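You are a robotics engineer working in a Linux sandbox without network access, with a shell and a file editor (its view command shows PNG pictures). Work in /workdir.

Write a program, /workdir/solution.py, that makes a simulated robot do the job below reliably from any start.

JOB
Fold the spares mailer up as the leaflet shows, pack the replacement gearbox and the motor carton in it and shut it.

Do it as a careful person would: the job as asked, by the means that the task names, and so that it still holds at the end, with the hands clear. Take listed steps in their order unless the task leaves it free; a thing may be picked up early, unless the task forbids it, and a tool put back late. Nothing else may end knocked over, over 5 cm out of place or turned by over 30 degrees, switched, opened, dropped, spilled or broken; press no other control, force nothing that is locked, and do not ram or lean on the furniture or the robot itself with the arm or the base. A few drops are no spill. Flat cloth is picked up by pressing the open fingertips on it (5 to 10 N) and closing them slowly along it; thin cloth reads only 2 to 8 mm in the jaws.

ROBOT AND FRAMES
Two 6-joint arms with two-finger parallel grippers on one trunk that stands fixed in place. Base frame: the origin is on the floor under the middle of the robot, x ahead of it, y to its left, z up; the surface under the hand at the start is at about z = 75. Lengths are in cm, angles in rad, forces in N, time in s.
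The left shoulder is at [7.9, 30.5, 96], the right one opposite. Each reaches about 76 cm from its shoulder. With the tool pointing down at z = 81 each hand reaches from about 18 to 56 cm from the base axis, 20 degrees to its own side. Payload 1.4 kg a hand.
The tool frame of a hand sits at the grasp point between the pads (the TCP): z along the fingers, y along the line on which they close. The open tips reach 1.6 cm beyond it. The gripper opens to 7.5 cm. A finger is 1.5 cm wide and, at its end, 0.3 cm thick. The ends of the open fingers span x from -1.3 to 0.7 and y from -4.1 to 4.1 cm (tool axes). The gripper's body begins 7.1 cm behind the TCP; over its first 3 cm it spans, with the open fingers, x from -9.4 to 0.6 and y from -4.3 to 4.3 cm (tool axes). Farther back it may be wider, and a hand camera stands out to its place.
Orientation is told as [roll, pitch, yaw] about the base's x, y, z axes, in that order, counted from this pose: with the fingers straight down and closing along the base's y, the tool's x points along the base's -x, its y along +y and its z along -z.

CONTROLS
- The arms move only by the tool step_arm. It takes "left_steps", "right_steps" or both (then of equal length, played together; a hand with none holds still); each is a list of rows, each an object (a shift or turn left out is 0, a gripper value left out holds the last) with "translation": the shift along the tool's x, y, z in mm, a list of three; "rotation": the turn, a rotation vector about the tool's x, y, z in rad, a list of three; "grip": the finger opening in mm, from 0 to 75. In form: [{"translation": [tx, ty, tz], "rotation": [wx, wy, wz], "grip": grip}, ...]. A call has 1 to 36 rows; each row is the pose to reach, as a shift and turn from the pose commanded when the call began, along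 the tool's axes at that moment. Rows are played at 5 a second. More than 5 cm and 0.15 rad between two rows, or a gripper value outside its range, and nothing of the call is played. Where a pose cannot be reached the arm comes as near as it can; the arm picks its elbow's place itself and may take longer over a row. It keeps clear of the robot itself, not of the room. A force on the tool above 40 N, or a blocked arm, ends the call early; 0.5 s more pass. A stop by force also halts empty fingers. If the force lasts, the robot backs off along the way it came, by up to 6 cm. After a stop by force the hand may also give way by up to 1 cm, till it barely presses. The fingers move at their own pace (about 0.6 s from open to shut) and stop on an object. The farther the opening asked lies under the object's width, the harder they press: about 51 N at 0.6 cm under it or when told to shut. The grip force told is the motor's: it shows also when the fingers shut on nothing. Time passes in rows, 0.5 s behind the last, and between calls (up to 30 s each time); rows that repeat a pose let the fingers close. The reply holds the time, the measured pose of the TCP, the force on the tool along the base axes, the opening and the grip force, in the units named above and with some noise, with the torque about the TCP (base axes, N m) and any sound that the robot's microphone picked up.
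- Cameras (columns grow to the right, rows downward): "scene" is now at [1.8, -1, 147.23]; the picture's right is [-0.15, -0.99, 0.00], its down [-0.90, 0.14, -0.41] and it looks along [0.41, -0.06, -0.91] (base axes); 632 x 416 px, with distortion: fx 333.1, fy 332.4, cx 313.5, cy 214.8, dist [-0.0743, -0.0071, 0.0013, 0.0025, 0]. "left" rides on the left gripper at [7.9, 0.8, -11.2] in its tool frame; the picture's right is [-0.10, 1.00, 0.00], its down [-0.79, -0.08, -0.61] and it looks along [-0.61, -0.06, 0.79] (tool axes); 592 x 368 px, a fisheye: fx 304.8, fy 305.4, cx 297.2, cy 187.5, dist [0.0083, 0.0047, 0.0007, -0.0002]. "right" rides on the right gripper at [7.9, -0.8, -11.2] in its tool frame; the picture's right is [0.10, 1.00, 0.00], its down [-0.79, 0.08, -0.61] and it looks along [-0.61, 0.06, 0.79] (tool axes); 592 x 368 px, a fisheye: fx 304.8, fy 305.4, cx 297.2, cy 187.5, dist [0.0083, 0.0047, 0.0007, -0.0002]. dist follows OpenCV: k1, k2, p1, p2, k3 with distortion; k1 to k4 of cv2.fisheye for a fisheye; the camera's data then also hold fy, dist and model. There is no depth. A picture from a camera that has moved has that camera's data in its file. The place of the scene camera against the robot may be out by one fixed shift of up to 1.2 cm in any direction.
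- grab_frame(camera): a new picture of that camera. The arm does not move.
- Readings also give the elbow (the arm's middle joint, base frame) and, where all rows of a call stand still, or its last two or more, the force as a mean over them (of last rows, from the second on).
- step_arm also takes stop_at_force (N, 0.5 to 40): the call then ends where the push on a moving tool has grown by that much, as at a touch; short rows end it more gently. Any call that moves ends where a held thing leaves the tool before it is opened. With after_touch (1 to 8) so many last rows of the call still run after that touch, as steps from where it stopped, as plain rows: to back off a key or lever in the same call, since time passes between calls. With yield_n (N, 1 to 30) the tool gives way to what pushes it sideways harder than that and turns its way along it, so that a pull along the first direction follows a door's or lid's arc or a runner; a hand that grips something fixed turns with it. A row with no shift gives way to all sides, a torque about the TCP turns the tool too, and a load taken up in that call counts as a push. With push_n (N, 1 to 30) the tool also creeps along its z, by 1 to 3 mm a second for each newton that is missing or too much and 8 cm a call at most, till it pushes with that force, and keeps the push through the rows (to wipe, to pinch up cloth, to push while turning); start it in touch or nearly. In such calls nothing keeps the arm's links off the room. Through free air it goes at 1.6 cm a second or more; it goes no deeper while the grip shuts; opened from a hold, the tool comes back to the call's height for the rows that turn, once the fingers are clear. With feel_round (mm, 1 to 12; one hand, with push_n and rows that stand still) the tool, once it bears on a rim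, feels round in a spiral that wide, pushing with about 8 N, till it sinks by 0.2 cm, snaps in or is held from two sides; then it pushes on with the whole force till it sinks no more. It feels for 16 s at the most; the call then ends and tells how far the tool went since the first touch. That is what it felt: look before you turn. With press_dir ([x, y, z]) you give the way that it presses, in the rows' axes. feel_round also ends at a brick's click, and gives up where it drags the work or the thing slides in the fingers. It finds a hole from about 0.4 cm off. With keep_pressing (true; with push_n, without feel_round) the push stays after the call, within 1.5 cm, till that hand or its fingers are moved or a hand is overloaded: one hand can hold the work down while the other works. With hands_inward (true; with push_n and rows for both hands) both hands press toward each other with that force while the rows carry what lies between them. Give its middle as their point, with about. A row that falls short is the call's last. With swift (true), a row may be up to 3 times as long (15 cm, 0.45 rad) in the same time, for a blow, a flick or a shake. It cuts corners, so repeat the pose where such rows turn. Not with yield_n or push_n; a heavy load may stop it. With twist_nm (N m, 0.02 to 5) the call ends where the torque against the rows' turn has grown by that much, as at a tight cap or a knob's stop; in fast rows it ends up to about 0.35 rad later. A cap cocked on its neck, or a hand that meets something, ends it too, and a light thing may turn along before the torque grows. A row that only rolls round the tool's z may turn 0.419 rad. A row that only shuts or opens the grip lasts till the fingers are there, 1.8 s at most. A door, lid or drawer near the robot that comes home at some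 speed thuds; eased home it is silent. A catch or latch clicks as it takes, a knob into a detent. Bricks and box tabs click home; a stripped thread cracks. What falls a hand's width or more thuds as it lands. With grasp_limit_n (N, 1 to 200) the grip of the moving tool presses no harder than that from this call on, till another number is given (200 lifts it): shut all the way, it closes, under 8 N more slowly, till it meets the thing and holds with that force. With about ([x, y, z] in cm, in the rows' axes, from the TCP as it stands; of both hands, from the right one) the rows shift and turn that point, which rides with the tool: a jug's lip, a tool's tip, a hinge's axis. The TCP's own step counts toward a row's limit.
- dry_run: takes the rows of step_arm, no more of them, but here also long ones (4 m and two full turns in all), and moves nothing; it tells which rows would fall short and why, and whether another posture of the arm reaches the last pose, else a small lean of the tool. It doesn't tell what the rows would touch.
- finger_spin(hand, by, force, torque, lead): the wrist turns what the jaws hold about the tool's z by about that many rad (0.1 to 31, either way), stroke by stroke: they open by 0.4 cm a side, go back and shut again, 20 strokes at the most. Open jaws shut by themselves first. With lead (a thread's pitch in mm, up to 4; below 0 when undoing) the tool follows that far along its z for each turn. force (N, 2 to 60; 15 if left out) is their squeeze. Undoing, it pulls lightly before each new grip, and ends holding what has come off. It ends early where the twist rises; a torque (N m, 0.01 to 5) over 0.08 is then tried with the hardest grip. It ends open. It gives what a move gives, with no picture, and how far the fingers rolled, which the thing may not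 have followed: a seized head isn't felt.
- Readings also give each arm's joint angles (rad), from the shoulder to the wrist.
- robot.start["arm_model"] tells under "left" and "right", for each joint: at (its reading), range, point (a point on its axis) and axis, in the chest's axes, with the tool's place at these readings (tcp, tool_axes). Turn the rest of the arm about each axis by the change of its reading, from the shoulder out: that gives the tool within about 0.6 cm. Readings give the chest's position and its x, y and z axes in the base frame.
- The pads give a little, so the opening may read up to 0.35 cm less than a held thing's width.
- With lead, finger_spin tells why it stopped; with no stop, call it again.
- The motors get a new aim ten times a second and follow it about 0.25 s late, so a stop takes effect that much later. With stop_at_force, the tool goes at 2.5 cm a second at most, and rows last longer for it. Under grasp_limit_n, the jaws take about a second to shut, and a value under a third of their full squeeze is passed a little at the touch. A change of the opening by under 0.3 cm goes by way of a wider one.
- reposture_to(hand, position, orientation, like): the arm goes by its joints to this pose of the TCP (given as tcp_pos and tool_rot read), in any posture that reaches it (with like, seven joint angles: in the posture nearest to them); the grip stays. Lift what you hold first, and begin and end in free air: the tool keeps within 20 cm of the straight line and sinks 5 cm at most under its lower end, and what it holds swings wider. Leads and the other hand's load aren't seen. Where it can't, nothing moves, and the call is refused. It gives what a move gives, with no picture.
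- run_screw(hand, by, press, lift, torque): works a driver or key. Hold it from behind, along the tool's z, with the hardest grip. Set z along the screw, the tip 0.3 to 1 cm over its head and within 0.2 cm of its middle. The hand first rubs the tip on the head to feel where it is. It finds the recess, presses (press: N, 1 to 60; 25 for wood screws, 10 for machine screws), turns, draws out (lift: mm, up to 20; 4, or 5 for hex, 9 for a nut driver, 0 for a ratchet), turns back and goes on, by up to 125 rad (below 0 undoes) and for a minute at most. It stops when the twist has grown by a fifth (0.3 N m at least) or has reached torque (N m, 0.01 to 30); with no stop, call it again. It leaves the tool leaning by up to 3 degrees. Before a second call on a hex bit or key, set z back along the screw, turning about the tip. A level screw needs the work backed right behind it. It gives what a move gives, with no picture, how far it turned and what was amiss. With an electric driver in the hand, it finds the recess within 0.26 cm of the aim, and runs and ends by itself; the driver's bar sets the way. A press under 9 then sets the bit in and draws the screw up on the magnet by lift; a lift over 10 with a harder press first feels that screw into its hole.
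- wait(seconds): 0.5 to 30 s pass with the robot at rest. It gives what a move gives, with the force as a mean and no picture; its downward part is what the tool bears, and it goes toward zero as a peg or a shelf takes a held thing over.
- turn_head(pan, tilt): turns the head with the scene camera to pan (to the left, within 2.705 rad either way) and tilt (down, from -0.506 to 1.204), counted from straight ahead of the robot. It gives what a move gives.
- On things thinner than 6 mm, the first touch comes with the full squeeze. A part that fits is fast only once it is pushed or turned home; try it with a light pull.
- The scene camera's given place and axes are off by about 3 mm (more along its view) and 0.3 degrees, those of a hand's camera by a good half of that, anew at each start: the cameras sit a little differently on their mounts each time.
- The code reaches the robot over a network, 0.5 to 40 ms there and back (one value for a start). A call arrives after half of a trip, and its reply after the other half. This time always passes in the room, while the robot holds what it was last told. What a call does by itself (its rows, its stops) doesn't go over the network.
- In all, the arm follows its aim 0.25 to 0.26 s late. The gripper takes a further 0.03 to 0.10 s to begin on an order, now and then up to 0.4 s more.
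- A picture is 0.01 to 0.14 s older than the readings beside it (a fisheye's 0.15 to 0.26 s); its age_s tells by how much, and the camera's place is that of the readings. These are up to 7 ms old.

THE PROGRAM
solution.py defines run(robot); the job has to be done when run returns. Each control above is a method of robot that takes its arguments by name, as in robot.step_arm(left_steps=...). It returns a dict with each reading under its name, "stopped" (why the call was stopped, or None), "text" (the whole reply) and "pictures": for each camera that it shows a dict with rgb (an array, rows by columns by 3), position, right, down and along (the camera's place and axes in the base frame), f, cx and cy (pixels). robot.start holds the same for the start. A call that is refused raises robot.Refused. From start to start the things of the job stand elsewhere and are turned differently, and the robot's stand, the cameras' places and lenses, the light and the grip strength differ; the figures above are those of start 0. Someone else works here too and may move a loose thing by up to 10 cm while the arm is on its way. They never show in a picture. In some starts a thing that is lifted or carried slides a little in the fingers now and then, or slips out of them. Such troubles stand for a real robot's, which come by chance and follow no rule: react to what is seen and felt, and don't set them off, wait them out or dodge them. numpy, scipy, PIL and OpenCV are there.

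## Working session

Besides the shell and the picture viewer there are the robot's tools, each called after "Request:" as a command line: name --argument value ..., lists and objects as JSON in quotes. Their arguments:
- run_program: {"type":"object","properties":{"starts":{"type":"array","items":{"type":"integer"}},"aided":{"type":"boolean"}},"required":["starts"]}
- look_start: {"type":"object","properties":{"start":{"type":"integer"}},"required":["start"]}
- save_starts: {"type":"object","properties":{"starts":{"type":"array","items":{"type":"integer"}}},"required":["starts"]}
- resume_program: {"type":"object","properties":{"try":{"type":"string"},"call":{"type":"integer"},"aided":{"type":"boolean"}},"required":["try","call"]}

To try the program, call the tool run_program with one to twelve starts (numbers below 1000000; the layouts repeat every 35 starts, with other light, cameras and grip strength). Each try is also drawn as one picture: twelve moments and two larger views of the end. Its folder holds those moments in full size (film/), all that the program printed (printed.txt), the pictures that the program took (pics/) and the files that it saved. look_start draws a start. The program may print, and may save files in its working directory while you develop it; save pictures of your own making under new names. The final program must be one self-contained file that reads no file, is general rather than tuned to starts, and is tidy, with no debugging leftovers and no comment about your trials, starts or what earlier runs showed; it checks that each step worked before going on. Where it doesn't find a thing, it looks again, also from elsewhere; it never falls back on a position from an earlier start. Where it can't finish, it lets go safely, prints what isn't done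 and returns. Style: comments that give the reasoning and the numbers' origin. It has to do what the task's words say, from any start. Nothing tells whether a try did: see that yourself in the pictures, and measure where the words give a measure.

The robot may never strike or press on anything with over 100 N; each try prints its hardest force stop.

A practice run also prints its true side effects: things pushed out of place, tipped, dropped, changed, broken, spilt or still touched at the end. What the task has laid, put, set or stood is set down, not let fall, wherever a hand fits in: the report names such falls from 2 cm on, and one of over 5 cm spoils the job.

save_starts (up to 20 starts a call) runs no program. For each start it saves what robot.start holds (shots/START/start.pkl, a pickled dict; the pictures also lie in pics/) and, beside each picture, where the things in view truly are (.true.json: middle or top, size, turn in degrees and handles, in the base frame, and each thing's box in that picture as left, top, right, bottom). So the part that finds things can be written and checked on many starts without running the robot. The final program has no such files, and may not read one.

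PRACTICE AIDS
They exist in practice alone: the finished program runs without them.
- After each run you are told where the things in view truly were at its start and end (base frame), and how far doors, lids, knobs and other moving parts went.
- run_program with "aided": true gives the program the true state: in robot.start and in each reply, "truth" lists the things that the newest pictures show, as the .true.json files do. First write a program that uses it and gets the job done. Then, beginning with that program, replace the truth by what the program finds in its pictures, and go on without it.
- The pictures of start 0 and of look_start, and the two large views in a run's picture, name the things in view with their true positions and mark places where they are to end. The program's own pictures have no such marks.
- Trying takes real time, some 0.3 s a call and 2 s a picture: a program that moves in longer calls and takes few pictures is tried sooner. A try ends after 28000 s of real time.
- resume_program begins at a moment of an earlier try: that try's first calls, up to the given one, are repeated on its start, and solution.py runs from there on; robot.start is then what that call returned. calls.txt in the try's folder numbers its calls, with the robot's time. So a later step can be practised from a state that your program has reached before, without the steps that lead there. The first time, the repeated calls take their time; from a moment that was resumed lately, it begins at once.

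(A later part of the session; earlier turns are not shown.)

```bash
cd /workdir && sed -n 1,330p src/p3.py
```

```text
# ------------------------------------------------------------------------------------ the job

class Side:
    """Poses for one hand, told along the mailer's edges from the middle of its base.

    u runs toward the hand's own side, v toward the robot and z up from the table, so the
    same numbers serve both hands.
    """

    def __init__(self, hand, place):
        axes = about_z(wrap(place[2], np.pi / 2))
        self.origin = np.array([place[0], place[1], TABLE])
        self.u, self.v = SIGN[hand] * axes[:, 1], -axes[:, 0]

    def lean(self, out=0.0, back=0.0, spin=0.0):
        """At rest the fingers point down and close along u, with the camera toward the robot.

        In degrees: `spin` turns the camera toward the hand's own side, then the wrist leans
        `back` toward the robot and `out` to its own side.
        """
        plane = sind(out) * self.u + cosd(out) * UP
        across = cosd(out) * self.u - sind(out) * UP
        along = -(cosd(back) * plane + sind(back) * self.v)
        camera = cosd(spin) * (cosd(back) * self.v - sind(back) * plane) + sind(spin) * across
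        return np.column_stack([camera, np.cross(along, camera), along])

    def __call__(self, u, v, z, out=0.0, back=0.0, grip=0.0, spin=0.0):
        return Pose(self.origin + u * self.u + v * self.v + z * UP, self.lean(out, back, spin), grip)


class Crease:
    """A crease through `point`, whose flap points along `flat` at 0 degrees and along `square` at 90."""

    def __init__(self, point, flat, square):
        self.point, self.flat, self.square = point, flat, square

    def along(self, angle):
        return cosd(angle) * self.flat + sind(angle) * self.square

    def at(self, angle, radius):
        return self.point + radius * self.along(angle)

    def polar(self, point):
        a, b = (point - self.point) @ self.flat, (point - self.point) @ self.square
        return (np.degrees(np.arctan2(b, a)) + 90) % 360 - 90, np.hypot(a, b)


def between(table, value):
    """The rest of a table's row where its first column has `value`."""
    table = np.array(table, float)
    return [np.interp(value, table[:, 0], column) for column in table[:, 1:].T]


class Job:
    def __init__(self, arms, eyes):
        self.arms, self.eyes, self.move = arms, eyes, arms.move

    def side(self, hand):
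        return Side(hand, self.eyes.place)

    def lid_hand(self):
        return "left" if np.cos(self.eyes.place[2]) > 0 else "right"

    def press(self, pin, force=15):
        return [pin.raised(1.5), pin, pin.pushing(-force * UP)]

    def lift_off(self, hand, by=2):
        pose = self.arms.aim[hand].pushing(0)
        return [pose, pose.raised(by)]

    def crank(self, hand, crease, way, force, inward=0.0, step=20):
        """Push a flap round its crease, each step from where the finger has got to; gives the angle.

        `way` lists angles up to the goal, each with the finger's radius and the hand's lean there.
        The flap gives way at about `force`.
        """
        side, goal = self.side(hand), way[-1][0]
        for _ in range(int(240 / step)):
            angle, reach = crease.polar(self.arms.pose(hand).tip)
            push = self.arms.exerted(hand) @ crease.along(angle + 90)
            note(f'  crank {angle:.0f} {reach:.1f} {push:.1f}', 2)
            if angle > goal - 3 or push > 1.5 * force + 3:
                break
            push = np.clip(push, 0.4 * force, 1.4 * force)
            path = []
            for a in np.linspace(angle, min(angle + step, goal), 3)[1:]:
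                radius, *lean = between(way, a)
                path.append(Pose(crease.at(a, reach + np.clip(1.5 * (radius - reach), -0.9, 0.9)), side.lean(*lean), 0,
                                 push * crease.along(a + 90) - inward * min(push, force) * crease.along(a)))
            self.move({hand: path}, 15)
        return angle

    def uncrank(self, hand, crease, way, rest):
        """The poses that let a flap spring back to `rest` behind the finger."""
        angle, reach = crease.polar(self.arms.pose(hand).tip)
        return [Pose(crease.at(a, reach), self.side(hand).lean(*between(way, a)[1:]))
                for a in np.linspace(angle, rest, 6)[1:]]

    def start_crease(self, work, hinge, length, v, lift, goal):
        """Bend a flat flap by friction on its edge; `lift` is the force that bends its crease."""
        w, hold = self.side(work), OTHER[work]
        pin, edge = self.arms.aim[hold], w(hinge + length + 0.1, v, 0)
        crease = Crease(w(hinge, v, 0).tip, w.u, UP)
        beside = edge.shifted(w.u)
        butt = 6.5
        self.move({work: beside.raised(1.5)}, settle=1)
        self.move({work: [beside, beside.pushing(-4 * UP), edge.pushing(-4 * UP - 3 * w.u), edge.pushing(-4 * UP - (butt + 1) * w.u)],
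                   hold: [pin] * 3 + [pin.pushing(pin.force + butt / 2 * w.u)]}, 8); note('butt')
        for _ in range(7):
            angle, reach = crease.polar(self.arms.pose(work).tip)
            if angle > goal - 3 or reach < length - 1.8:
                break
            a = min(angle + 14, goal + 30 / length)
            self.move({work: Pose(crease.at(a, reach), edge.axes, 0, lift * crease.along(a + 90) - butt * crease.along(a))}, 6); note('  lift', 2)
        note('lift')
        self.move({work: [Pose(crease.at(angle - 12, reach), edge.axes, 0, -3 * w.u), Pose(crease.at(angle - 20, reach + 0.3), edge.axes), w(hinge + length + 1.5, v, 3, 10)], hold: pin}, 10); note('let go')

    def get_under(self, work, edge, v, back=10):
        w = self.side(work)
        self.move({work: [w(edge + 1.5, v, 1.5, 45, back), w(edge - 1.4, v, 1.2, 45, back)]}, 10); note('under')

    def front_wall(self):
        hold = self.lid_hand()
        work = OTHER[hold]
        w, h = self.side(work), self.side(hold)
        self.move({work: [w(2, 0, 8, 15, 10)] + self.press(w(0, 0, 0.3, 15, 10)), hold: h(27, 0, 6)})
        self.start_crease(hold, 4.65, 20.2, 0, 1.2, 38)
        self.move({work: self.lift_off(work, 3) + [w(13, 2.5, 3, 45, 10)], hold: [h(26, 2, 11, 20, 10), h(16, 2.5, 11, 25, 10), h(12, 2.5, 3, 25, 10)]}); note('over')
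        self.move({hold: self.press(h(12, 2.5, 0.4, 25, 10), 4)}); note('tilt')
        self.get_under(work, 10.5, 2.5)
        self.move({hold: self.lift_off(hold, 5) + [h(3, 2.5, 4, 45, 10)] + self.press(h(2, 2.5, 0.3, 45, 10))}); note('pin')
        crease = Crease(w(4.65, 2.5, 0).tip, w.u, UP)
        self.crank(work, crease, [(30, 4.6, 45, 10), (146, 4.6, 48, 10)], 6.5, 0.1); note('140')
        self.move({work: self.bearing(work, -14 * UP - 5.5 * w.u)}, 8); note('hold')

    def bearing(self, hand, force, lean=None):
        """The pose that exerts `force` where the fingertips are now."""
        return Pose(self.arms.pose(hand).tip, self.arms.aim[hand].axes if lean is None else lean, self.arms.aim[hand].grip, force)

    def back_wall(self):
        work = self.lid_hand()
        hold = OTHER[work]
        w, h = self.side(work), self.side(hold)
        self.move({work: self.lift_off(work) + [w(10, 2.5, 11, 45, 10), w(27, 2, 9, 55, 10), w(26.5, 2, 1, 55, 10), w(23, 2, 1, 55, 10), w(18, 2, 1.8, 55, 10)]}); note('under')
        crease = Crease(w(4.65, 2, 0).tip, w.u, UP)
        leans = [(20, 13, 55, 10), (50, 12, 62, 10), (90, 12, 55, 10)]
        self.crank(work, crease, leans, 2, 0, 20); note('108')
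        self.move({work: self.uncrank(work, crease, leans, 25) + [w(13, 2, 1.2, 66, 10)]})
        self.move({work: w(9.2, 2, 1.1, 66, 10)}, 7); note('back')
        leans = [(30, 4.8, 66, 10), (90, 4.8, 60, 10), (126, 4.7, 52, 10), (152, 4.7, 42, 10)]
        self.crank(work, crease, leans[:3], 7.5); note('110')
        self.eyes.look(); w, h = self.side(work), self.side(hold)
        front = Crease(h(4.65, 2.5, 0).tip, h.u, UP)
        back = self.uncrank(hold, front, [(100, 0, 58, 10), (140, 0, 48, 10)], 93)
        self.move({hold: [pose.pushing(-2 * h.u) for pose in back], work: self.bearing(work, -3.8 * w.u - 5 * UP)}, 8); note('F back')
        self.eyes.look(); w = self.side(work); crease = Crease(w(4.65, 2, 0).tip, w.u, UP)
        self.crank(work, crease, leans, 11, 0.1); note('150')
        self.move({work: self.bearing(work, -16 * UP - 7 * w.u)}, 8); note('hold')
        self.arms.wait(20); note('hold')
        self.move({work: self.uncrank(work, crease, leans, 70) + [w(16, 2, 3, 62, 10), w(24, 4, 8, 50, 10)],
                   hold: back[-1:] * 5 + [h(11, 2.5, 5, 55, 10), h(18, 4, 9, 30, 10)]}, 10); note('off')

    def hold_front(self, hand, lean=3.0, grip=0.0):
        """The pose that pinches the front wall when that faces the robot."""
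        return self.side(hand)(3.5, 4.65 + 3.8 * sind(lean), 3.8, 34, lean, grip, 90)

    def face_robot(self):
        hand = self.lid_hand()
        h = self.side(hand)
        grasp = h(-5.05, 2.5, 3.8, -6, 12, 3.5)
        self.move({hand: [h(24, 8, 18, 20, 10), h(12, 12, 24, 0, 25), h(-5, 5, 22, 0, 20), grasp.backed(5), grasp]})
        self.move({hand: grasp.gripping(0)}, settle=1); note('pinch')
        self.carry(hand, [41.5, 0, -np.pi / 2])
        return hand

    def carry(self, hand, goal):
        grasp, place = self.arms.aim[hand], self.eyes.place
        centre, shift = np.array([*place[:2], TABLE]), np.array([*(goal[:2] - place[:2]), 0])
        swing = wrap(goal[2] - place[2])
        self.move({hand: [Pose(centre + k * shift + about_z(k * swing) @ (grasp.tip - centre), about_z(k * swing) @ grasp.axes) for k in np.linspace(0, 1, 5)[1:]]}, settle=2); note('turned')

    def ears(self, work):
        hold = OTHER[work]
        w = self.side(work)
        self.move({hold: self.hold_front(hold).pushing(-12 * UP)}, 8)
        self.move({work: [w(20, 0, 10, 30, 20), w(17, -7.5, 2, 45, 25)]}); note('pin')
        for end, leans in ((-1, [(45, 3.2, 45, 25, 0), (90, 3.2, 45, 25, -20), (136, 3.1, 42, 30, -38)]),
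                           (1, [(0, 3.1, 30, 42, 0), (45, 3.1, 30, 35, 0), (90, 3.1, 35, 25, 0), (115, 3.1, 35, 15, 15), (135, 3.1, 35, 5, 35)])):
            crease = Crease(w(8.49, end * 4.75, 1.7).tip, w.u, -end * w.v)
            self.move({work: [w(15, end * 7, 1.8, *leans[0][2:4]), Pose(crease.at(-35, 3.3), w.lean(*leans[0][2:])), Pose(crease.at(10, 3.2), w.lean(*leans[0][2:]))]})
            self.crank(work, crease, leans, 1.6 if end < 0 else 2.2, 0.25, 30); self.arms.wait(10); note('ear')
            self.move({work: self.uncrank(work, crease, leans, 70) + [w(15, end * 1, 2, 30, 35)]}); note('out')

    def nudge(self, work):
        w = self.side(work)
        self.move({work: [w(17, -6, 8, 55, 15), w(15, -11, 10, 55, 15), w(10.5, -11, 10, 55, 15)]})
        self.move({work: w(10.5, -4.5, 10.5, 55, 15)}, 8); note('nudge')
        self.move({work: [w(11, -8.5, 10, 55, 15), w(16, -8.5, 9, 55, 15)]}, 8); note('nudged')

    def trace(self, hand, poses, most, speed=12):
        """Follow poses against a resistance: each is led by the force that the last one needed."""
        for pose in poses:
            force = self.arms.exerted(hand)
            self.move({hand: pose.pushing(force * min(0.85, most / max(np.linalg.norm(force), 0.1)))}, speed); note('  trace', 2)

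    def side_wall(self, work):
        hold = OTHER[work]
        w, h = self.side(work), self.side(hold)
        held = self.arms.aim[hold]
        self.move({work: [w(20, 1, 5, 50, 15), w(24, 1.5, 1.8, 55, 15)]})
        tilt, pivot = turn(np.radians(7) * np.cross(w.u, UP)), h(8.83, 0, 0).tip
        self.move({hold: [held.pushing(0), Pose(pivot + tilt @ (held.tip - pivot), tilt @ held.axes)]}, 8); note('tilt')
        self.move({work: [w(22.5, 1.5, 1.4, 55, 15), w(19, 1.5, 1.4, 55, 15)]}, 10); note('under')
        self.move({hold: [held.pushing(0), held]}, 8); note('down')

        def rolling(wall, bend, out, grip, back=30, v=0.3):
            """The inner fingertip on the inner wall, 4 cm from the roll."""
            u = 8.83 + 6.3 * cosd(wall) + 3.8 * cosd(wall + bend) + 0.3 * sind(wall + bend)
            z = 6.3 * sind(wall) + 3.8 * sind(wall + bend) - 0.3 * cosd(wall + bend)
            return w(u + grip / 2 * cosd(out), v, z - grip / 2 * sind(out), out, back, grip)
        self.move({work: [rolling(20, 0, 55, 0, 15, 1.5), rolling(40, 5, 55, 0, 15, 1.5), rolling(60, 10, 50, 0, 20, 1), rolling(78, 15, 40, 0), rolling(88, 25, 30, 0)]}, 12); note('up')
        self.trace(work, [rolling(92, 45, 25, 6.5), rolling(93, 70, 22, 6.5), rolling(92, 90, 20, 6.5), rolling(90, 108, 20, 5.5),
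                          rolling(90, 125, 10, 4.2), rolling(90, 140, 3, 3.2), w(7.9, 0.3, 2.5, 0, 30, 2.4)], 5)
        z = self.arms.pose(work).tip[2] - TABLE
        self.move({work: [w(8, 0.3, z + 0.1, 0, 30, 2), w(8.4, 0.3, z + 0.3, 0, 30, 0.95)]}, 5, settle=3); note('close')
        for force in (6, 12, 18):
            if "click" in self.arms.reply["text"]:
                break
            self.move({work: w(8.4, 0.3, z - 0.3, 0, 30, 0.9).pushing(-force * UP)}, 5, settle=3); note('down')
        self.move({work: self.bearing(work, (0, 0, 0))}, 8); note('slack')
        self.move({work: w(8.4, 0.3, z, 0, 30, 3.5)}, 5, settle=3); note('open')
        self.move({work: [w(8.4, 0.3, z, 0, 30, 3.5).backed(6), w(17, 3, 10, 30, 20, 3.5)]}); note('off')

    def wing(self, work):
        w = self.side(work)
        slope = self.eyes.angle["back wall"] + self.eyes.angle["lid"]
        along, normal = sind(slope) * UP - cosd(slope) * w.v, cosd(slope) * UP + sind(slope) * w.v
        root = w(7.7, -5.3, 5.8).tip + 5 * along
        crease = Crease(root, w.u, normal)

        def holding(angle, grip=0.0):
            fingers, camera = -unit(crease.along(angle) + 0.7 * along), unit(0.7 * crease.along(angle) - along)
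            return Pose(crease.at(angle, 2.5) - 0.8 * along, np.column_stack([camera, np.cross(fingers, camera), fingers]), grip)

        def pushing(out, ahead, *lean, grip=4.0):
            """The outer fingertip `out` from the crease and `ahead` of the lid."""
            axes = w.lean(*lean)
            return Pose(root - 0.5 * along + out * w.u + ahead * normal - grip / 2 * SIGN[work] * axes[:, 1], axes, grip)
        grasp = holding(30, 5.5).shifted(crease.at(0, 3.4) - crease.at(30, 3.4))
        self.move({work: [grasp.backed(6), grasp]}); note('round')
        self.move({work: holding(30)}, 5, settle=2); note('pinch')
        self.move({work: [holding(angle) for angle in (60, 88)]}, 10); note('90')
        self.move({work: [pushing(0.2, 2.6, 3, 52, grip=2), pushing(0.1, 3.1, 8, 52).pushing(-1.5 * w.u)]}, 4, settle=1); note('open')
        self.move({work: [pushing(-1.5, 2.7, 25, 52).pushing(-2.3 * w.u - normal), pushing(-3, 0.3, 38, 55).pushing(-2.2 * w.u - 1.5 * normal)]}, 6); note('wing')
        self.arms.wait(12)
        self.move({work: [pushing(-1.5, 3, 38, 50), pushing(0.7, 4, 30, 50), pushing(2.5, 7, 30, 45), w(20, 3, 13, 30, 20)]}, 12); note('out')

    def fold_tuck(self, work, bend=116):
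        w, angle = self.side(work), self.eyes.angle
        toward = lambda rise: cosd(rise) * w.v + sind(rise) * UP

        def holding(lid, rise, grip=0.0, force=0.0):
            along, camera = -cosd(42) * toward(rise) - sind(42) * w.u, cosd(42) * w.u - sind(42) * toward(rise)
            return Pose(w(3.7, -4.65 - 5.85 * cosd(angle['back wall']), 5.95).tip + 8.97 * toward(lid) + 2.5 * toward(rise),
                        np.column_stack([camera, np.cross(along, camera), along]), grip, force * toward(lid + 90))
        lid = 180 - angle["back wall"] - angle["lid"]
        grasp = holding(lid, 85, 5.5).shifted(3.6 * (toward(lid - angle["tuck flap"]) - toward(85)))
        self.move({work: [w(20, 0, 18, 35, 10, 5.5, 45), grasp.backed(6), grasp]}); note('round')
        self.move({work: holding(lid, 85)}, 5, settle=2); note('pinch')
        self.move({work: [holding(112, 50, 0, 2), holding(bend + 20, 12, 0, 3)]}, 8); note('bent')
        self.arms.wait(10)
        grasp = holding(112, 55)
        self.move({work: grasp}, 8); note('back')
        self.move({work: grasp.gripping(4)}, settle=1)
        self.move({work: [grasp.gripping(4).backed(6), w(20, -3, 16, 45, 15)]}); note('off')

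    def let_go(self, hand):
        grasp = self.arms.aim[hand].pushing(0)
        self.move({hand: grasp}, 8)
        self.move({hand: grasp.gripping(3.5)}, settle=1)
        self.move({hand: grasp.gripping(3.5).backed(6)})

    def change_hands(self, hand):
        other = OTHER[hand]
        self.let_go(other)
        grasp = self.hold_front(hand, 5, 3.5)
        self.move({other: self.side(other)(18, 4, 11, 30, 20), hand: grasp.backed(6)})
        self.move({hand: grasp}, 12)
        self.move({hand: grasp.gripping(0)}, settle=1); note('pinch')

    def pick(self, hand, name):
        x, y, yaw = self.eyes.part[name]
        for roll, lean in sorted(((r, l) for r in range(-27, 28, 3) for l in (22, 33)), key=lambda c: abs(c[0]) + c[1] / 10):
            poses = [Pose([x, y, TABLE + 0.5 + 1.2 * abs(sind(roll))],
                          about_z(yaw + flip) @ turn([np.radians(roll), 0, 0]) @ turn([0, -np.radians(lean), 0]) @ TOOL_DOWN, 6) for flip in (0, np.pi)]
            room = [min(self.arms.room(hand, p), self.arms.room(hand, p.backed(9)), SIGN[hand] * p.axes[1, 0] + 0.6) for p in poses]
            if max(room) > 0.1:
                break
        grasp = poses[np.argmax(room)]
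        self.move({hand: [grasp.backed(9), grasp.backed(3), grasp.raised(1.6 * abs(sind(roll)))]}); note(f'at {roll} {lean}')
        self.move({hand: grasp.gripping(0)}, settle=2); note('grip')
        self.move({hand: grasp.gripping(0).backed(9)}); note('up')
        return lean

    def pack(self, hand, name, v, back):
        out = self.pick(hand, name)
        w = self.side(hand)
        down = w(0, v, 0.9, out, back, 0, 90)
        self.move({hand: [w(20, 8, 12, out, back, 0, 90), w(0, 8, 10, out, back, 0, 90), w(0, v + 1, 8.5, out, back, 0, 90)]}); note('over')
        self.move({hand: [w(0, v, 3.5, out, back, 0, 90), down]}, 8, settle=1); note('in')
        self.move({hand: down.gripping(3.5)}, settle=1); note('open')
        self.move({hand: [w(0, v, 3.5, out, back, 3.5, 90), w(0, v + 1, 8.5, out, back, 3.5, 90), w(0, 8, 10, out, back, 3.5, 90), w(22, 6, 12, out, 10, 0, 45)]}); note('out')

    def lower_lid(self):
        rear = self.lid_hand()
        fore = OTHER[rear]
        a, b, angle = self.side(rear), self.side(fore), self.eyes.angle
        toward = lambda rise: cosd(rise) * b.u + sind(rise) * UP
        start, rest = 180 - angle["lid"] - angle["back wall"], angle["tuck flap"]

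        def astride(rise, bend, forward=0.0, down=0.0, wall=89):
            ridge = a(4.65, 0, 0.13).tip + 5.88 * toward(180 - wall) + 8.97 * toward(rise)
            near = ridge - 2 * toward(rise) + 0.13 * toward(rise + 90)
            far = ridge + 3.3 * toward(rise - bend) + 0.13 * toward(rise - bend + 90)
            out = np.degrees(np.arctan2((far - near)[2], (far - near) @ b.u))
            span, out = np.linalg.norm(far - near), max(out, 10)
            return Pose(near + span / 2 * toward(out), a.lean(out, 8), span, forward * b.u - down * UP)
        first = astride(start, rest, 0, 0, angle["back wall"])
```

```bash
cd /workdir && sed -n 331,800p src/p3.py
```

```text
        stop = b(4.9, 0, 3, 55, 10)
        self.move({fore: [b(14, 0, 8, 55, 10), stop.shifted(2 * b.u)], rear: [first.backed(8), first.backed(4)]})
        self.move({fore: stop, rear: first}, 6); note('astride')
        way = [(start - 10, rest + 10, 2, 2.5), (75, rest + 15, 2, 3), (60, rest + 15, 1, 3), (45, rest + 12, 0, 3), (26, rest, 0, 3)]
        self.move({rear: [astride(*row) for row in way], fore: [stop.pushing(-b.u)] * 2 + [stop, stop.shifted(3 * b.u), stop.shifted(7 * b.u)]}, 7, settle=2); note('down')
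        self.move({rear: [astride(45, rest), astride(62, rest).backed(2), a(12, 0, 12, 60, 8, 7)], fore: [b(13, 0, 5, 50, 10), b(14, 0, 14, 30, 10)]}, 10); note('off')

    def shut(self):
        rear = self.lid_hand()
        fore = OTHER[rear]
        a, b, angle = self.side(rear), self.side(fore), self.eyes.angle
        toward = lambda rise: cosd(rise) * b.u + sind(rise) * UP
        start, rest = 180 - angle["lid"] - angle["back wall"], angle["tuck flap"]

        def on_tuck(rise, bend, out, push):
            normal = toward(rise - bend + 90)
            return Pose(a(4.75, 0, 6).tip + 8.97 * toward(rise) + 4 * toward(rise - bend) + 0.25 * normal, b.lean(out, 8), 0, -push * normal)

        def behind(out, forward=0.0, down=0.0):
            return Pose(a(4.85, 0, 3.6).tip + 3.5 * toward(out), a.lean(out, 8), 7, forward * b.u - down * UP)
        touch = on_tuck(start, rest, 25, 0)
        self.move({fore: touch.raised(3), rear: behind(66).shifted(3 * a.u)})
        self.move({fore: [touch, on_tuck(start - 10, rest + 12, 25, 1.5)], rear: [behind(66).shifted(2 * a.u), behind(66, 0.5)]}, 5); note('touch')
        for tuck, back in (((44, 88, 32, 2.7), (66, 2)), ((45, 104, 40, 3.8), (66, 3.2)), ((47, 118, 42, 4.5), (66, 4)),
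                           ((36, 117, 42, 4.5), (58, 4)), ((26, 110, 42, 4), (44, 4, 2))):
            self.move({fore: on_tuck(*tuck), rear: behind(*back)}, 4); note('bend')
        self.move({fore: [on_tuck(21, 95, 42, 2), b(6, 0, 7.5, 45, 8), b(11, 0, 9, 45, 8)], rear: [behind(39, 2.5, 3.5), behind(39, 1, 3.5)]}, 6); note('free')
        self.move({rear: [behind(30, 0.5, 5), behind(21, 0, 10)], fore: b(7.5, 0, 3.8, 55, 8)}, 4); note('shut')
        front = b(4.9, 0, 3.8, 55, 8)
        self.move({rear: [behind(21, 0, 10), behind(21, 7, 9)], fore: [front, front.pushing(-7 * b.u)]}, 4, settle=1); note('squeeze')
        self.arms.wait(20)
        self.move({rear: [behind(21, 0, 4), behind(21), behind(21).shifted(a.u + 6 * UP)], fore: [front, front.shifted(b.u), b(10, 0, 6, 55, 8)]}, 5); note('off')

    def seat(self, work):
        w = self.side(work)
        top = w(6.9, 0, 6.3, 58, 15)
        self.move({work: [w(12, 0, 11, 58, 15), top.raised(2)]})
        for force in (10, 16, 22, 28):
            self.move({work: top.pushing(force * (0.25 * w.u - UP))}, 4, settle=2); note('seat')
            if "click" in self.arms.reply["text"]:
                break
        self.move({work: self.lift_off(work) + [w(17, 3, 10, 30, 20)]}, 12); note('seated')

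    def swing(self, goal):
        """Slide the flat blank toward the place `goal` with a fingertip of each hand."""
        place = self.eyes.place
        swing = np.clip(1.35 * wrap(goal[2] - place[2]), -1.3, 1.3)
        middle = lambda p: np.array([p[0], p[1], TABLE + 0.3]) + about_z(p[2]) @ [0, 1, 0]
        start, end = middle(place), middle([goal[0], goal[1], place[2] + swing])
        paths = {}
        for hand in HANDS:
            def on_blank(k):
                tip = start + k * (end - start) + about_z((k - 0.5) * swing) @ [0, 10.5 * SIGN[hand], 0]
                poses = [Pose(tip, Side(hand, [0, 0, 0])(0, 0, 0, out, back).axes) for out, back in ((0, 10), (0, 0), (5, 15), (10, 20), (15, 30))]
                return next((p for p in poses if self.arms.room(hand, p) > 0.1), poses[0])
            path = [on_blank(k) for k in np.linspace(0, 1, 5)]
            drag = lambda a, b: DRAG * unit(b.tip - a.tip) - PRESS * UP
            paths[hand] = [path[0].raised(5), path[0].raised(1.5), path[0], path[0].pushing(-PRESS * UP)], [b.pushing(drag(a, b)) for a, b in zip(path, path[1:])]
        for k, speed in enumerate((15, 4)):
            self.move({hand: paths[hand][k] for hand in HANDS}, speed); note('swing')
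        self.move({hand: [self.arms.pose(hand).gripping(0).pushing(-2 * UP), self.arms.pose(hand).gripping(0).raised(4)] for hand in HANDS})
        note('swing')
PRESS, DRAG = 8, 4
```

```bash
cd /workdir && cat NOTES* | head -150; cat dev/real.py dev/mk2.sh dev/te.py dev/off.py dev/last.sh dev/f.sh dev/st.py
```

```text
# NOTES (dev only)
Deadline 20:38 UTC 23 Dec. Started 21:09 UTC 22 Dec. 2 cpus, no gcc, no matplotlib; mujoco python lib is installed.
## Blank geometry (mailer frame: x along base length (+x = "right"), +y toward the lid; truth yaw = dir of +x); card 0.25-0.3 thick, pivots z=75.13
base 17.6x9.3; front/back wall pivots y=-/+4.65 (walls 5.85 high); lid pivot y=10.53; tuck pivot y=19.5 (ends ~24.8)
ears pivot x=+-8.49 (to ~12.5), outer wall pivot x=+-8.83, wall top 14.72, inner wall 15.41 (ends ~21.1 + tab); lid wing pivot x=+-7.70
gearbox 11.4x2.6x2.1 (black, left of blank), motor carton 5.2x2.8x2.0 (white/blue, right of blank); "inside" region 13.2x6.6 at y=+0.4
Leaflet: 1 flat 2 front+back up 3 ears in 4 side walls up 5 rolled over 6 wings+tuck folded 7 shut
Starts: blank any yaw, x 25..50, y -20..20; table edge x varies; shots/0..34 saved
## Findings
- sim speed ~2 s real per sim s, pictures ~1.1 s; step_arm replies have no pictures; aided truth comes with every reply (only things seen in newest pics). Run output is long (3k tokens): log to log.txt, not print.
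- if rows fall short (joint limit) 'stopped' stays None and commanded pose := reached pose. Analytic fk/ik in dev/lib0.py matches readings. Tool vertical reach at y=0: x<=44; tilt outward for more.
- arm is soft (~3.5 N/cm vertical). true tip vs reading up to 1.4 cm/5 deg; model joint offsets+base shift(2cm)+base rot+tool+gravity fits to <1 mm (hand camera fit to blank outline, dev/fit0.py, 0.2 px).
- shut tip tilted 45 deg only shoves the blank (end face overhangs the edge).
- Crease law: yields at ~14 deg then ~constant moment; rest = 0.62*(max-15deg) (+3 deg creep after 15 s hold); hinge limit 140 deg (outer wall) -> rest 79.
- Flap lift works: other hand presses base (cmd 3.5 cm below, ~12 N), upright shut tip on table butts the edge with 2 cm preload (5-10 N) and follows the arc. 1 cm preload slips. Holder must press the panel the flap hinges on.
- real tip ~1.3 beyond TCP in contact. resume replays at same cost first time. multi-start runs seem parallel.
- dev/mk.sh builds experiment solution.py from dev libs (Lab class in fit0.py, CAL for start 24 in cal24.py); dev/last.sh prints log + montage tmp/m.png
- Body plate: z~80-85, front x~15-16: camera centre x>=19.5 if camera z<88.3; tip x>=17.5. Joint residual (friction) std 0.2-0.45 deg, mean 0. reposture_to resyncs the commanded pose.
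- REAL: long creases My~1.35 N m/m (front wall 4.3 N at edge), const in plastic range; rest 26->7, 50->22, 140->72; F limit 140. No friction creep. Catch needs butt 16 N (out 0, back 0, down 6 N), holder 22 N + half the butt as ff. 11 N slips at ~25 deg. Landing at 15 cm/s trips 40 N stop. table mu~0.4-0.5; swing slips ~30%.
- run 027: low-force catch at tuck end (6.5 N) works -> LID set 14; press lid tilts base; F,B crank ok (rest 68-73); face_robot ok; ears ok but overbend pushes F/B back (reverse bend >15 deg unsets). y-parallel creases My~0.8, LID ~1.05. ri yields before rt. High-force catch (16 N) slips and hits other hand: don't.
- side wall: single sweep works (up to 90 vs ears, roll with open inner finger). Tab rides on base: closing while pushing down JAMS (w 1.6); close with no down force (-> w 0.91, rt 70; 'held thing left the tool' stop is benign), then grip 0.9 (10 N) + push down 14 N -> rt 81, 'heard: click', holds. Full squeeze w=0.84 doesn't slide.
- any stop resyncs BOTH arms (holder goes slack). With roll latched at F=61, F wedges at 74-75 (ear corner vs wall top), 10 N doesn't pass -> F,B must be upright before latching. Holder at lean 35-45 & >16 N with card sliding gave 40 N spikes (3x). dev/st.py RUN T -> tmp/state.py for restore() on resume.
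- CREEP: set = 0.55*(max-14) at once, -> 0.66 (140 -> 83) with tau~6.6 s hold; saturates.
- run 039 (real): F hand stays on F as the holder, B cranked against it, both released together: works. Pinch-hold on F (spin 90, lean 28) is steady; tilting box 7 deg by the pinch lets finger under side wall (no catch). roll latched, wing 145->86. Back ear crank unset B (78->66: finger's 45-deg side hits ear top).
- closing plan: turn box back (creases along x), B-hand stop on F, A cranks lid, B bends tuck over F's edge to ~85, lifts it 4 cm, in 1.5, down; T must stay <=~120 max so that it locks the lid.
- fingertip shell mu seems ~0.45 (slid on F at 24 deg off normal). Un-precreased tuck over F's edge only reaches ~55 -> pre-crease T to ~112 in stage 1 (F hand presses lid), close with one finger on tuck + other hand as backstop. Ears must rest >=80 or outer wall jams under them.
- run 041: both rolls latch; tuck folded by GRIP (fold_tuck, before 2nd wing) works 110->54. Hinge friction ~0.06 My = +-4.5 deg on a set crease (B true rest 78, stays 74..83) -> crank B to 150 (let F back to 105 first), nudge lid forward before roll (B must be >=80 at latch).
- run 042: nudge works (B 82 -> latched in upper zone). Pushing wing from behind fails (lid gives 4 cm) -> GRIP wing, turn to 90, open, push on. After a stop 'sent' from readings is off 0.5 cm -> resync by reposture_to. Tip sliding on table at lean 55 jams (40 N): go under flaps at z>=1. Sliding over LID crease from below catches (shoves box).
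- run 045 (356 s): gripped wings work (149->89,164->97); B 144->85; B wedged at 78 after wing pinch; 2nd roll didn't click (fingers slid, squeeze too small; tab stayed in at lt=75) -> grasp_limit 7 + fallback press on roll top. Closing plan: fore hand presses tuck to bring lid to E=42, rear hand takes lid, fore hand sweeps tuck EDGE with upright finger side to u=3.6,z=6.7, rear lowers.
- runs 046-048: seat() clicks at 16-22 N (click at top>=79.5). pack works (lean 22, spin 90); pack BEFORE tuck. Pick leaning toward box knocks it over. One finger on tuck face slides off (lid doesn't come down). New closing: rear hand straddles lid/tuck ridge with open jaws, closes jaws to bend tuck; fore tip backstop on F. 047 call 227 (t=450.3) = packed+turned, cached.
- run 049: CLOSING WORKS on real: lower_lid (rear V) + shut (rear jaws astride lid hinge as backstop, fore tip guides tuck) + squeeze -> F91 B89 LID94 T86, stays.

import pickle, time
np.set_printoptions(precision=1,suppress=True,linewidth=200)
SH={'front wall':'F','back wall':'B','lid':'LID','tuck flap':'T','left front ear':'lfe','right front ear':'rfe','left back ear':'lbe','right back ear':'rbe','left outer wall':'lo','right outer wall':'ro','left wall top':'lt','right wall top':'rt','left inner wall':'li','right inner wall':'ri','left lid wing':'lw','right lid wing':'rw'}
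_T={}
def tru(r):
    t=r['truth']; t=t['things'] if isinstance(t,dict) else t
    _T.update({x['name']:x for x in t}); return _T
def tline(r):
    T=tru(r); m=T['spares mailer']
    return f"M{m['centre']} {m['yaw']} tilt{m['tilt']} "+' '.join(f"{v}={T['spares mailer '+k]['now']:.0f}" for k,v in SH.items() if 'spares mailer '+k in T and abs(T['spares mailer '+k]['now'])>=1.5)
_out=open('log.txt','w')
def say(*a): print(*a,file=_out,flush=True)
def extra(r): return [l for l in r['text'].split('\n') if not l.startswith(('t:','left_','right_','left j','right j','chest','head','stops so'))]
ONLY=HANDS
def note(n,level=1):
    r=J.arms.reply; o=''
    for h in ONLY:
        s=J.side(h); A=np.array([s.u,s.v,UP]); o+=f" {h[0].upper()}{A@(J.arms.pose(h).tip-s.origin)}F{A@J.arms.exerted(h)}w{J.arms.width(h):.2f}"
    say(f"{'#' if level>1 else ''}{r['t']} {n}:{o} |",tline(r))
class Spy:
    def __init__(s,r): s.r=r; s.start=r.start; s.Refused=r.Refused; tru(r.start)
    def __getattr__(s,n):
        def f(**k):
            r=getattr(s.r,n)(**k)
            if 'truth' in r: tru(r)
            if n in ('step_arm','reposture_to') and extra(r): say('   !',r['t'],extra(r))
            return r
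        return f
def skew(v): return np.array([[0,-v[2],v[1]],[v[2],0,-v[0]],[-v[1],v[0],0]])
def old_basis(h,q):
    t,R,P,A=forward(h,q); p=t-R@TIP; tip=p+R@[0,0,1.6]; Jm=np.vstack([np.cross(A,tip-P).T,A.T])/57.3; Z=np.zeros((3,3))
    pts=[(1.47,(P[1]+P[2])/2,2),(0.98,(P[2]+P[3])/2,3),(0.47,(P[3]+P[4])/2,4),(0.4,P[4],5),(0.7,p+R@[-4.4,0,-9],6)]
    g=np.array([sum(m*.0981*((c-P[j])[0]*A[j][1]-(c-P[j])[1]*A[j][0]) for m,c,k in pts if j<k) for j in range(6)])-[0,7,5,.5,0,0]
    return np.hstack([Jm*1.5,np.vstack([R,Z])*.15,np.vstack([Z,R])/57.3*.3,np.vstack([np.eye(3),Z])*1.0,np.vstack([-skew(tip-P[0]),np.eye(3)])[:,:2]/57.3*1.0,(Jm*g)[:,1:5]*[.1,.1,.5,.5]])
def setup(robot):
    global J
    a=Arms(Spy(robot),lambda h,q:old_basis(h,q)@CAL[h]); J=Job(a,TruthEyes(a)); return J
def see(*c):
    for x in c: J.arms.robot.grab_frame(camera=x)
def sync(*hands):
    A=J.arms
    for h in hands or HANDS:
        p=A.reading(h); A.reply=A.robot.reposture_to(hand=h,position=A.reply[h+'_tcp_pos'],orientation=A.reply[h+'_tool_rot']); A.sent[h]=p; A.aim[h]=A.pose(h)
def need(**k):
    inv={v:n for n,v in SH.items()}
    for n,v in k.items():
        if _T['spares mailer '+inv[n]]['now']<v: raise Failed('need '+n)
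def soft_sync():
    A=J.arms
    for h in HANDS: A.sent[h]=A.reading(h); A.aim[h]=A.pose(h)
_S={}
_play0=Arms._play
def _play1(s,*a):
    try: _play0(s,*a)
    finally:
        _S[round(s.reply['t'],1)]={k:{h:(p.tip.tolist(),p.axes.tolist(),float(p.grip),p.force.tolist()) for h,p in getattr(s,k).items()} for k in ('sent','aim')}
        pickle.dump(_S,open('state.pkl','wb'))
Arms._play=_play1
def restore():
    for k,v in STATE.items(): setattr(J.arms,k,{h:Pose(p[0],np.array(p[1]),p[2],p[3]) for h,p in v.items()})
#!/bin/bash
cd /workdir; cat src/p1.py src/p3.py dev/te.py dev/cal24.py dev/real.py "$@" > solution.py; python3 -m py_compile solution.py; date
class TruthEyes:
    def __init__(s,arms): s.arms=arms; s.look()
    def look(s,*a,**k):
        T=tru(s.arms.reply); m=T['spares mailer']; s.place=np.array([*m['centre'][:2],np.radians(m['yaw'])]); s.angle={k[14:]:v['now'] for k,v in T.items() if k.startswith('spares mailer ') and 'now' in v}; s.T=T; s.part={k:np.array([*T[n]['centre'][:2],np.radians(T[n]['yaw'])]) for k,n in (('gearbox','replacement gearbox'),('carton','motor carton')) if n in T}
"""offline: eyes on saved pictures"""
import sys,time,pickle
_g={}; exec(open('/workdir/dev/cam0.py').read(),_g); shot,flat_pose=_g['shot'],_g['flat_pose']
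for f in ('p1','p2','p3'): exec(open(f'/workdir/src/{f}.py').read())
np.set_printoptions(precision=2,suppress=True,linewidth=200)
def note(*a): pass
class Fake:
    def __init__(s,d): s.start=d
    def grab_frame(s,camera): return s.start
def eyes_of(d): return Eyes(Arms(Fake(d),Calibration()))
def show(E,crop=None):
    im=np.uint8(E.rgb[...,::-1].clip(0,255)).copy(); im[~E.telling]=im[~E.telling]*.6+[60,0,60]; im=cv2.resize(im,None,fx=2,fy=2)
    for p in E.outline(E.place,E.angle)[1::2]: cv2.polylines(im,[np.int32((p*2+.5)*16)],True,(0,255,0),1,cv2.LINE_AA,4)
    if crop: c=np.int32(on_map(E.place)*2); im=np.pad(im,((300,300),(300,300),(0,0)))[c[1]+300-crop+60:c[1]+300+crop+60,c[0]+300-crop:c[0]+300+crop]
    return im[::-1,::-1].copy()
def sheet(O,n,sc=1):
    O=O+[0*O[0]]*(-len(O)%n); cv2.imwrite('/workdir/tmp/m.png',cv2.resize(np.vstack([np.hstack(O[i:i+n]) for i in range(0,len(O),n)]),None,fx=sc,fy=sc,interpolation=cv2.INTER_AREA))
#!/bin/bash
cd /workdir; date; D=$(ls -d runs/*|tail -1); echo $D; grep -v "^#" $D/log.txt;  dev/mont.py tmp/m.png ${1:-3} ${2:-0.8} $(ls $D/pics/*.png | grep -v /000_|tail -${3:-9})
#!/usr/bin/env python3
import sys,re
last={}
for l in sys.stdin:
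    l=l.rstrip()
    if '|' in l:
        a,b=l.split('|',1)
        def ch(m):
            k,v=m.group(1),float(m.group(2))
            if abs(v-last.get(k,0))<2: return ''
            last[k]=v; return m.group(0)
        for k in list(last):
            if k not in 'MLR' and f' {k}=' not in b and abs(last[k])>=3: b+=f' {k}=0'
        b=re.sub(r' (\w+)=(-?\d+)',ch,b)
        m=re.search(r'M\[(.*?)\] (\S+)',b)
        if m:
            v=[float(x) for x in m.group(1).split(',')[:2]]+[float(m.group(2))/5]
            if max(abs(x-y) for x,y in zip(v,last.get('M',[0,0,0])))<0.35: b=b.replace(m.group(0),'')
            else: last['M']=v; b=b.replace(m.group(0),f'M {v[0]:.1f} {v[1]:.1f} {v[2]*5:.0f}')
        def hd(m):
            v=[float(x) for x in m.group(2).split()]+[float(x)/4 for x in m.group(3).split()]+[float(m.group(4))*3]; k=m.group(1)
            if max(abs(x-y) for x,y in zip(v,last.get(k,[99]*7)))<0.3: return ''
            last[k]=v; return f" {k} {' '.join(m.group(2).split())} F {' '.join(f'{4*x:.0f}' for x in v[3:6])}"+(f' w{m.group(4)}' if v[6]>.1 else '')
        a=re.sub(r' ([LR])\[(.*?)\]F\[(.*?)\]w(-?[\d.]+)',hd,a)
        l=re.sub(' +',' ',(a+'|'+b).replace(' tilt0','').replace(' tilt1 ',' ').replace('-0 ','0 '))
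    print(l[:int(sys.argv[1]) if len(sys.argv)>1 else 230])
#!/usr/bin/env python3
"""st.py RUN TIME -> tmp/state.py and the call number"""
import sys,pickle,glob
d=glob.glob(f'/workdir/runs/{sys.argv[1]}*')[0]; t=float(sys.argv[2]); S=pickle.load(open(d+'/state.pkl','rb'))
open('/workdir/tmp/state.py','w').write('STATE='+repr(S[t])+'\n')
print(d,min((l.split() for l in open(d+'/calls.txt') if 'step_arm' in l),key=lambda l:abs(float(l[1])-t)))
```

```bash
cd /workdir && for i in 16 17 18 19 20; do echo "--- e$i"; cat dev/e$i.py; done; cat dev/cam0.py; cat dev/h.py; ls runs | tail -8
```

```text
--- e16
def run(robot):
    global ONLY
    J=setup(robot); look=lambda:(see('scene'),J.eyes.look()); sync()
    try:
        J.front_wall(); look(); need(F=120); J.back_wall(); look(); need(B=70); hold=J.face_robot(); look()
        for s,k in ((OTHER[hold],'l'),(hold,'r')):
            J.ears(s); look(); need(**{k+'fe':50,k+'be':50})
            if s!=hold: J.nudge(s)
            J.side_wall(s); look(); need(**{k+'t':70})
            J.wing(s); look()
            if s!=hold: J.change_hands(s); J.eyes.look()
        J.fold_tuck(s); look()
    except Failed as e: say(e); see('scene')
--- e17
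def run(robot):
    global ONLY
    J=setup(robot); look=lambda:(see('scene'),J.eyes.look()); restore()
    try:
        hold=OTHER[J.face_robot()]; look(); J.change_hands(hold); J.eyes.look()
        for s in (OTHER[hold],hold):
            k=s[0]; J.ears(s); look(); need(**{k+'fe':50,k+'be':50})
            if s!=hold: J.nudge(s)
            J.side_wall(s); look(); need(**{k+'t':70})
            J.wing(s); look()
            if s!=hold: J.change_hands(s); J.eyes.look()
        J.fold_tuck(s); look()
    except Failed as e: say(e); see('scene')
--- e18
def run(robot):
    global ONLY
    J=setup(robot); look=lambda:(see('scene'),J.eyes.look()); restore(); look()
    try:
        hold='left'
        for s in (OTHER[hold],hold):
            k=s[0]
            if s==hold: J.ears(s); look(); need(**{k+'fe':50,k+'be':50})
            J.side_wall(s); look(); need(**{k+'t':70})
            J.wing(s); look()
            if s!=hold: J.change_hands(s); J.eyes.look()
        J.fold_tuck(s); look()
    except Failed as e: say(e); see('scene')
--- e19
def run(robot):
    J=setup(robot); look=lambda:(see('scene'),J.eyes.look()); restore(); look()
    try:
        J.seat('left'); look()
        J.let_go('right'); J.move({'right':J.side('right')(22,6,12,22,10,0,45)}); look()
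        J.pack('left','gearbox',1.6,-2); look(); J.pack('right','carton',-1.9,12); look(); say(J.eyes.part)
        g=J.hold_front('right',5,3.5); J.move({'right':g.backed(6)}); J.move({'right':g},12); J.move({'right':g.gripping(0)},settle=1)
        J.move({'right':J.hold_front('right').pushing(-12*UP)},8); look()
        J.fold_tuck('left',122); look()
        J.move({'left':J.side('left')(26,4,14,20,10)}); J.move({'right':J.arms.aim['right'].pushing(0)},8)
        J.carry('right',[40,0,np.pi]); J.let_go('right'); look()
        h=J.side('right'); J.move({'right':[h(-5,15,16,0,20),h(20,12,16,20,10)]}); look()
        J.shut(); look()
    except Failed as e: say(e); see('scene')
--- e20
def run(robot):
    J=setup(robot); look=lambda:(see('scene'),J.eyes.look()); restore(); look()
    global note
    n0=note
    def note(n,l=1):
        if n in ('down','touch','free','off'): see('scene')
        if n in ('free',): see('left')
        n0(n,l)
    try:
        J.lower_lid(); J.eyes.look(); J.shut(); J.arms.wait(10); note('end'); see('left','right')
    except Failed as e: say(e); see('scene')
import numpy as np, cv2, json, pickle, glob
from scipy.spatial.transform import Rotation as Rot
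class Cam:
    def __init__(s,d):
        s.p=np.array(d['position'],float); A=np.column_stack([d['right'],d['down'],d['along']]); s.R=Rot.from_matrix(A).as_matrix()
        s.f=np.array([d['f'],d['fy']]); s.c=np.array([d['cx'],d['cy']]); s.k=np.array(d['dist']); s.fish=d['model']=='fisheye'; s.rgb=d.get('rgb')
    def pix(s,Q):
        x,y,z=Q[...,0],Q[...,1],Q[...,2]; k=s.k
        if s.fish:
            r=np.hypot(x,y)+1e-9; t=np.arctan2(r,z); t2=t*t
            g=t*(1+t2*(k[0]+t2*(k[1]+t2*(k[2]+t2*k[3]))))/r; u,v=x*g,y*g
        else:
            z=np.maximum(z,1e-3); x=x/z;y=y/z; r2=np.minimum(x*x+y*y,2.5); g=1+r2*(k[0]+r2*(k[1]+r2*k[4]))
            u=x*g+2*k[2]*x*y+k[3]*(r2+2*x*x); v=y*g+k[2]*(r2+2*y*y)+2*k[3]*x*y
        return np.stack([u,v],-1)*s.f+s.c
    def proj(s,P): return s.pix((np.asarray(P,float)-s.p)@s.R)
    def ray(s,uv):
        uv=np.asarray(uv,float).reshape(-1,1,2); K=np.array([[s.f[0],0,s.c[0]],[0,s.f[1],s.c[1]],[0,0,1]])
        n=(cv2.fisheye.undistortPoints(uv,K,s.k) if s.fish else cv2.undistortPoints(uv,K,s.k)).reshape(-1,2)
        d=np.c_[n,np.ones(len(n))]; return (d/np.linalg.norm(d,axis=1)[:,None])@s.R.T
def load(path):
    d=json.load(open(path[:-4]+'.json')); d['rgb']=cv2.imread(path)[...,::-1].copy(); return Cam(d)
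def shot(s):
    d=pickle.load(open(f'/workdir/shots/{s}/start.pkl','rb')); T={}
    for c in ['scene','left','right']:
        for t in json.load(open(f'/workdir/shots/{s}/pics/000_{c}.true.json'))['things']: T[t['name']]=t
    return d,T
CEN={'back wall':(0,7.6),'front wall':(0,-7.57),'left back ear':(-10.5,7.44),'left front ear':(-10.5,-7.44),'right back ear':(10.5,7.44),'right front ear':(10.5,-7.44),'left inner wall':(-18.27,0),'right inner wall':(18.27,0),'left outer wall':(-11.8,0),'right outer wall':(11.8,0),'left wall top':(-15.08,0),'right wall top':(15.08,0),'lid':(0,15.06),'tuck flap':(0,22.12),'left lid wing':(-9.82,15),'right lid wing':(9.82,15)}
def flat_pose(T):
    a=[0j]; b=[complex(*T['spares mailer']['centre'][:2])]
    for k,v in CEN.items():
        if 'spares mailer '+k in T: a.append(complex(*v)); b.append(complex(*T['spares mailer '+k]['centre'][:2]))
    a=np.array(a);b=np.array(b); r=((b-b.mean())*np.conj(a-a.mean())).sum(); r/=abs(r); t=b.mean()-r*a.mean()
    return np.array([t.real,t.imag,np.angle(r)])
def rect(cam,pose,res=20,ext=(-23,23,-12,26),z=75.25):
    X,Y=np.meshgrid(np.arange(ext[0],ext[1],1/res),np.arange(ext[3],ext[2],-1/res)); c,s=np.cos(pose[2]),np.sin(pose[2])
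    uv=cam.proj(np.stack([pose[0]+c*X-s*Y,pose[1]+s*X+c*Y,0*X+z],-1)).astype(np.float32)
    return cv2.remap(cam.rgb,uv[...,0],uv[...,1],cv2.INTER_CUBIC)
"""harness: runs src on the replica with truth"""
import sys; sys.path.insert(0,'/workdir/dev')
from rep import Rep
from lib0 import tru, tline
exec(open('/workdir/src/p1.py').read()); exec(open('/workdir/src/p3.py').read())
np.set_printoptions(precision=1,suppress=True,linewidth=200)
exec(open('/workdir/dev/te.py').read())
QUIET=False; ONLY=HANDS
LEVEL=1
def note(n,level=1):
    if QUIET or level>LEVEL: return
    r=J.arms.reply; o=''
    for h in ONLY:
        s=J.side(h); A=np.array([s.u,s.v,UP]); o+=f" {h[0].upper()}{A@(J.arms.pose(h).tip-s.origin)}F{A@J.arms.exerted(h)}w{J.arms.width(h):.2f}"
    print(f"{r['t']} {n}:{o} |",tline(r),r['text'],{k:(v[0],v[-1]) for k,v in R.hits.items()} or ''); R.hits.clear(); R.snap(n)
def setup(pre={},**k):
    global R,J
    R=Rep(**k); R.preset(**pre); a=Arms(R,lambda h,q:np.zeros(6)); J=Job(a,TruthEyes(a)); return R,J
def contacts():
    o=[]; f=np.zeros(6); import mujoco; D={}
    for i,c in enumerate(R.d.contact):
        n=[R.m.body(R.m.geom_bodyid[g]).name or 'f%d'%R.m.geom_bodyid[g] for g in c.geom]
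        if not any(x[0]=='f' and x[1].isdigit() for x in n): continue
        mujoco.mj_contactForce(R.m,R.d,i,f); D[(*n,round(c.friction[0],2))]=D.get((*n,round(c.friction[0],2)),0)+np.array([f[0],np.hypot(f[1],f[2])])
    return ' '.join(f'{k[0]}/{k[1]}/{k[2]}:{v}' for k,v in D.items())
042_start24
043_start24
044_start24
045_start24
046_start24
047_start24
048_start24
049_start24
```

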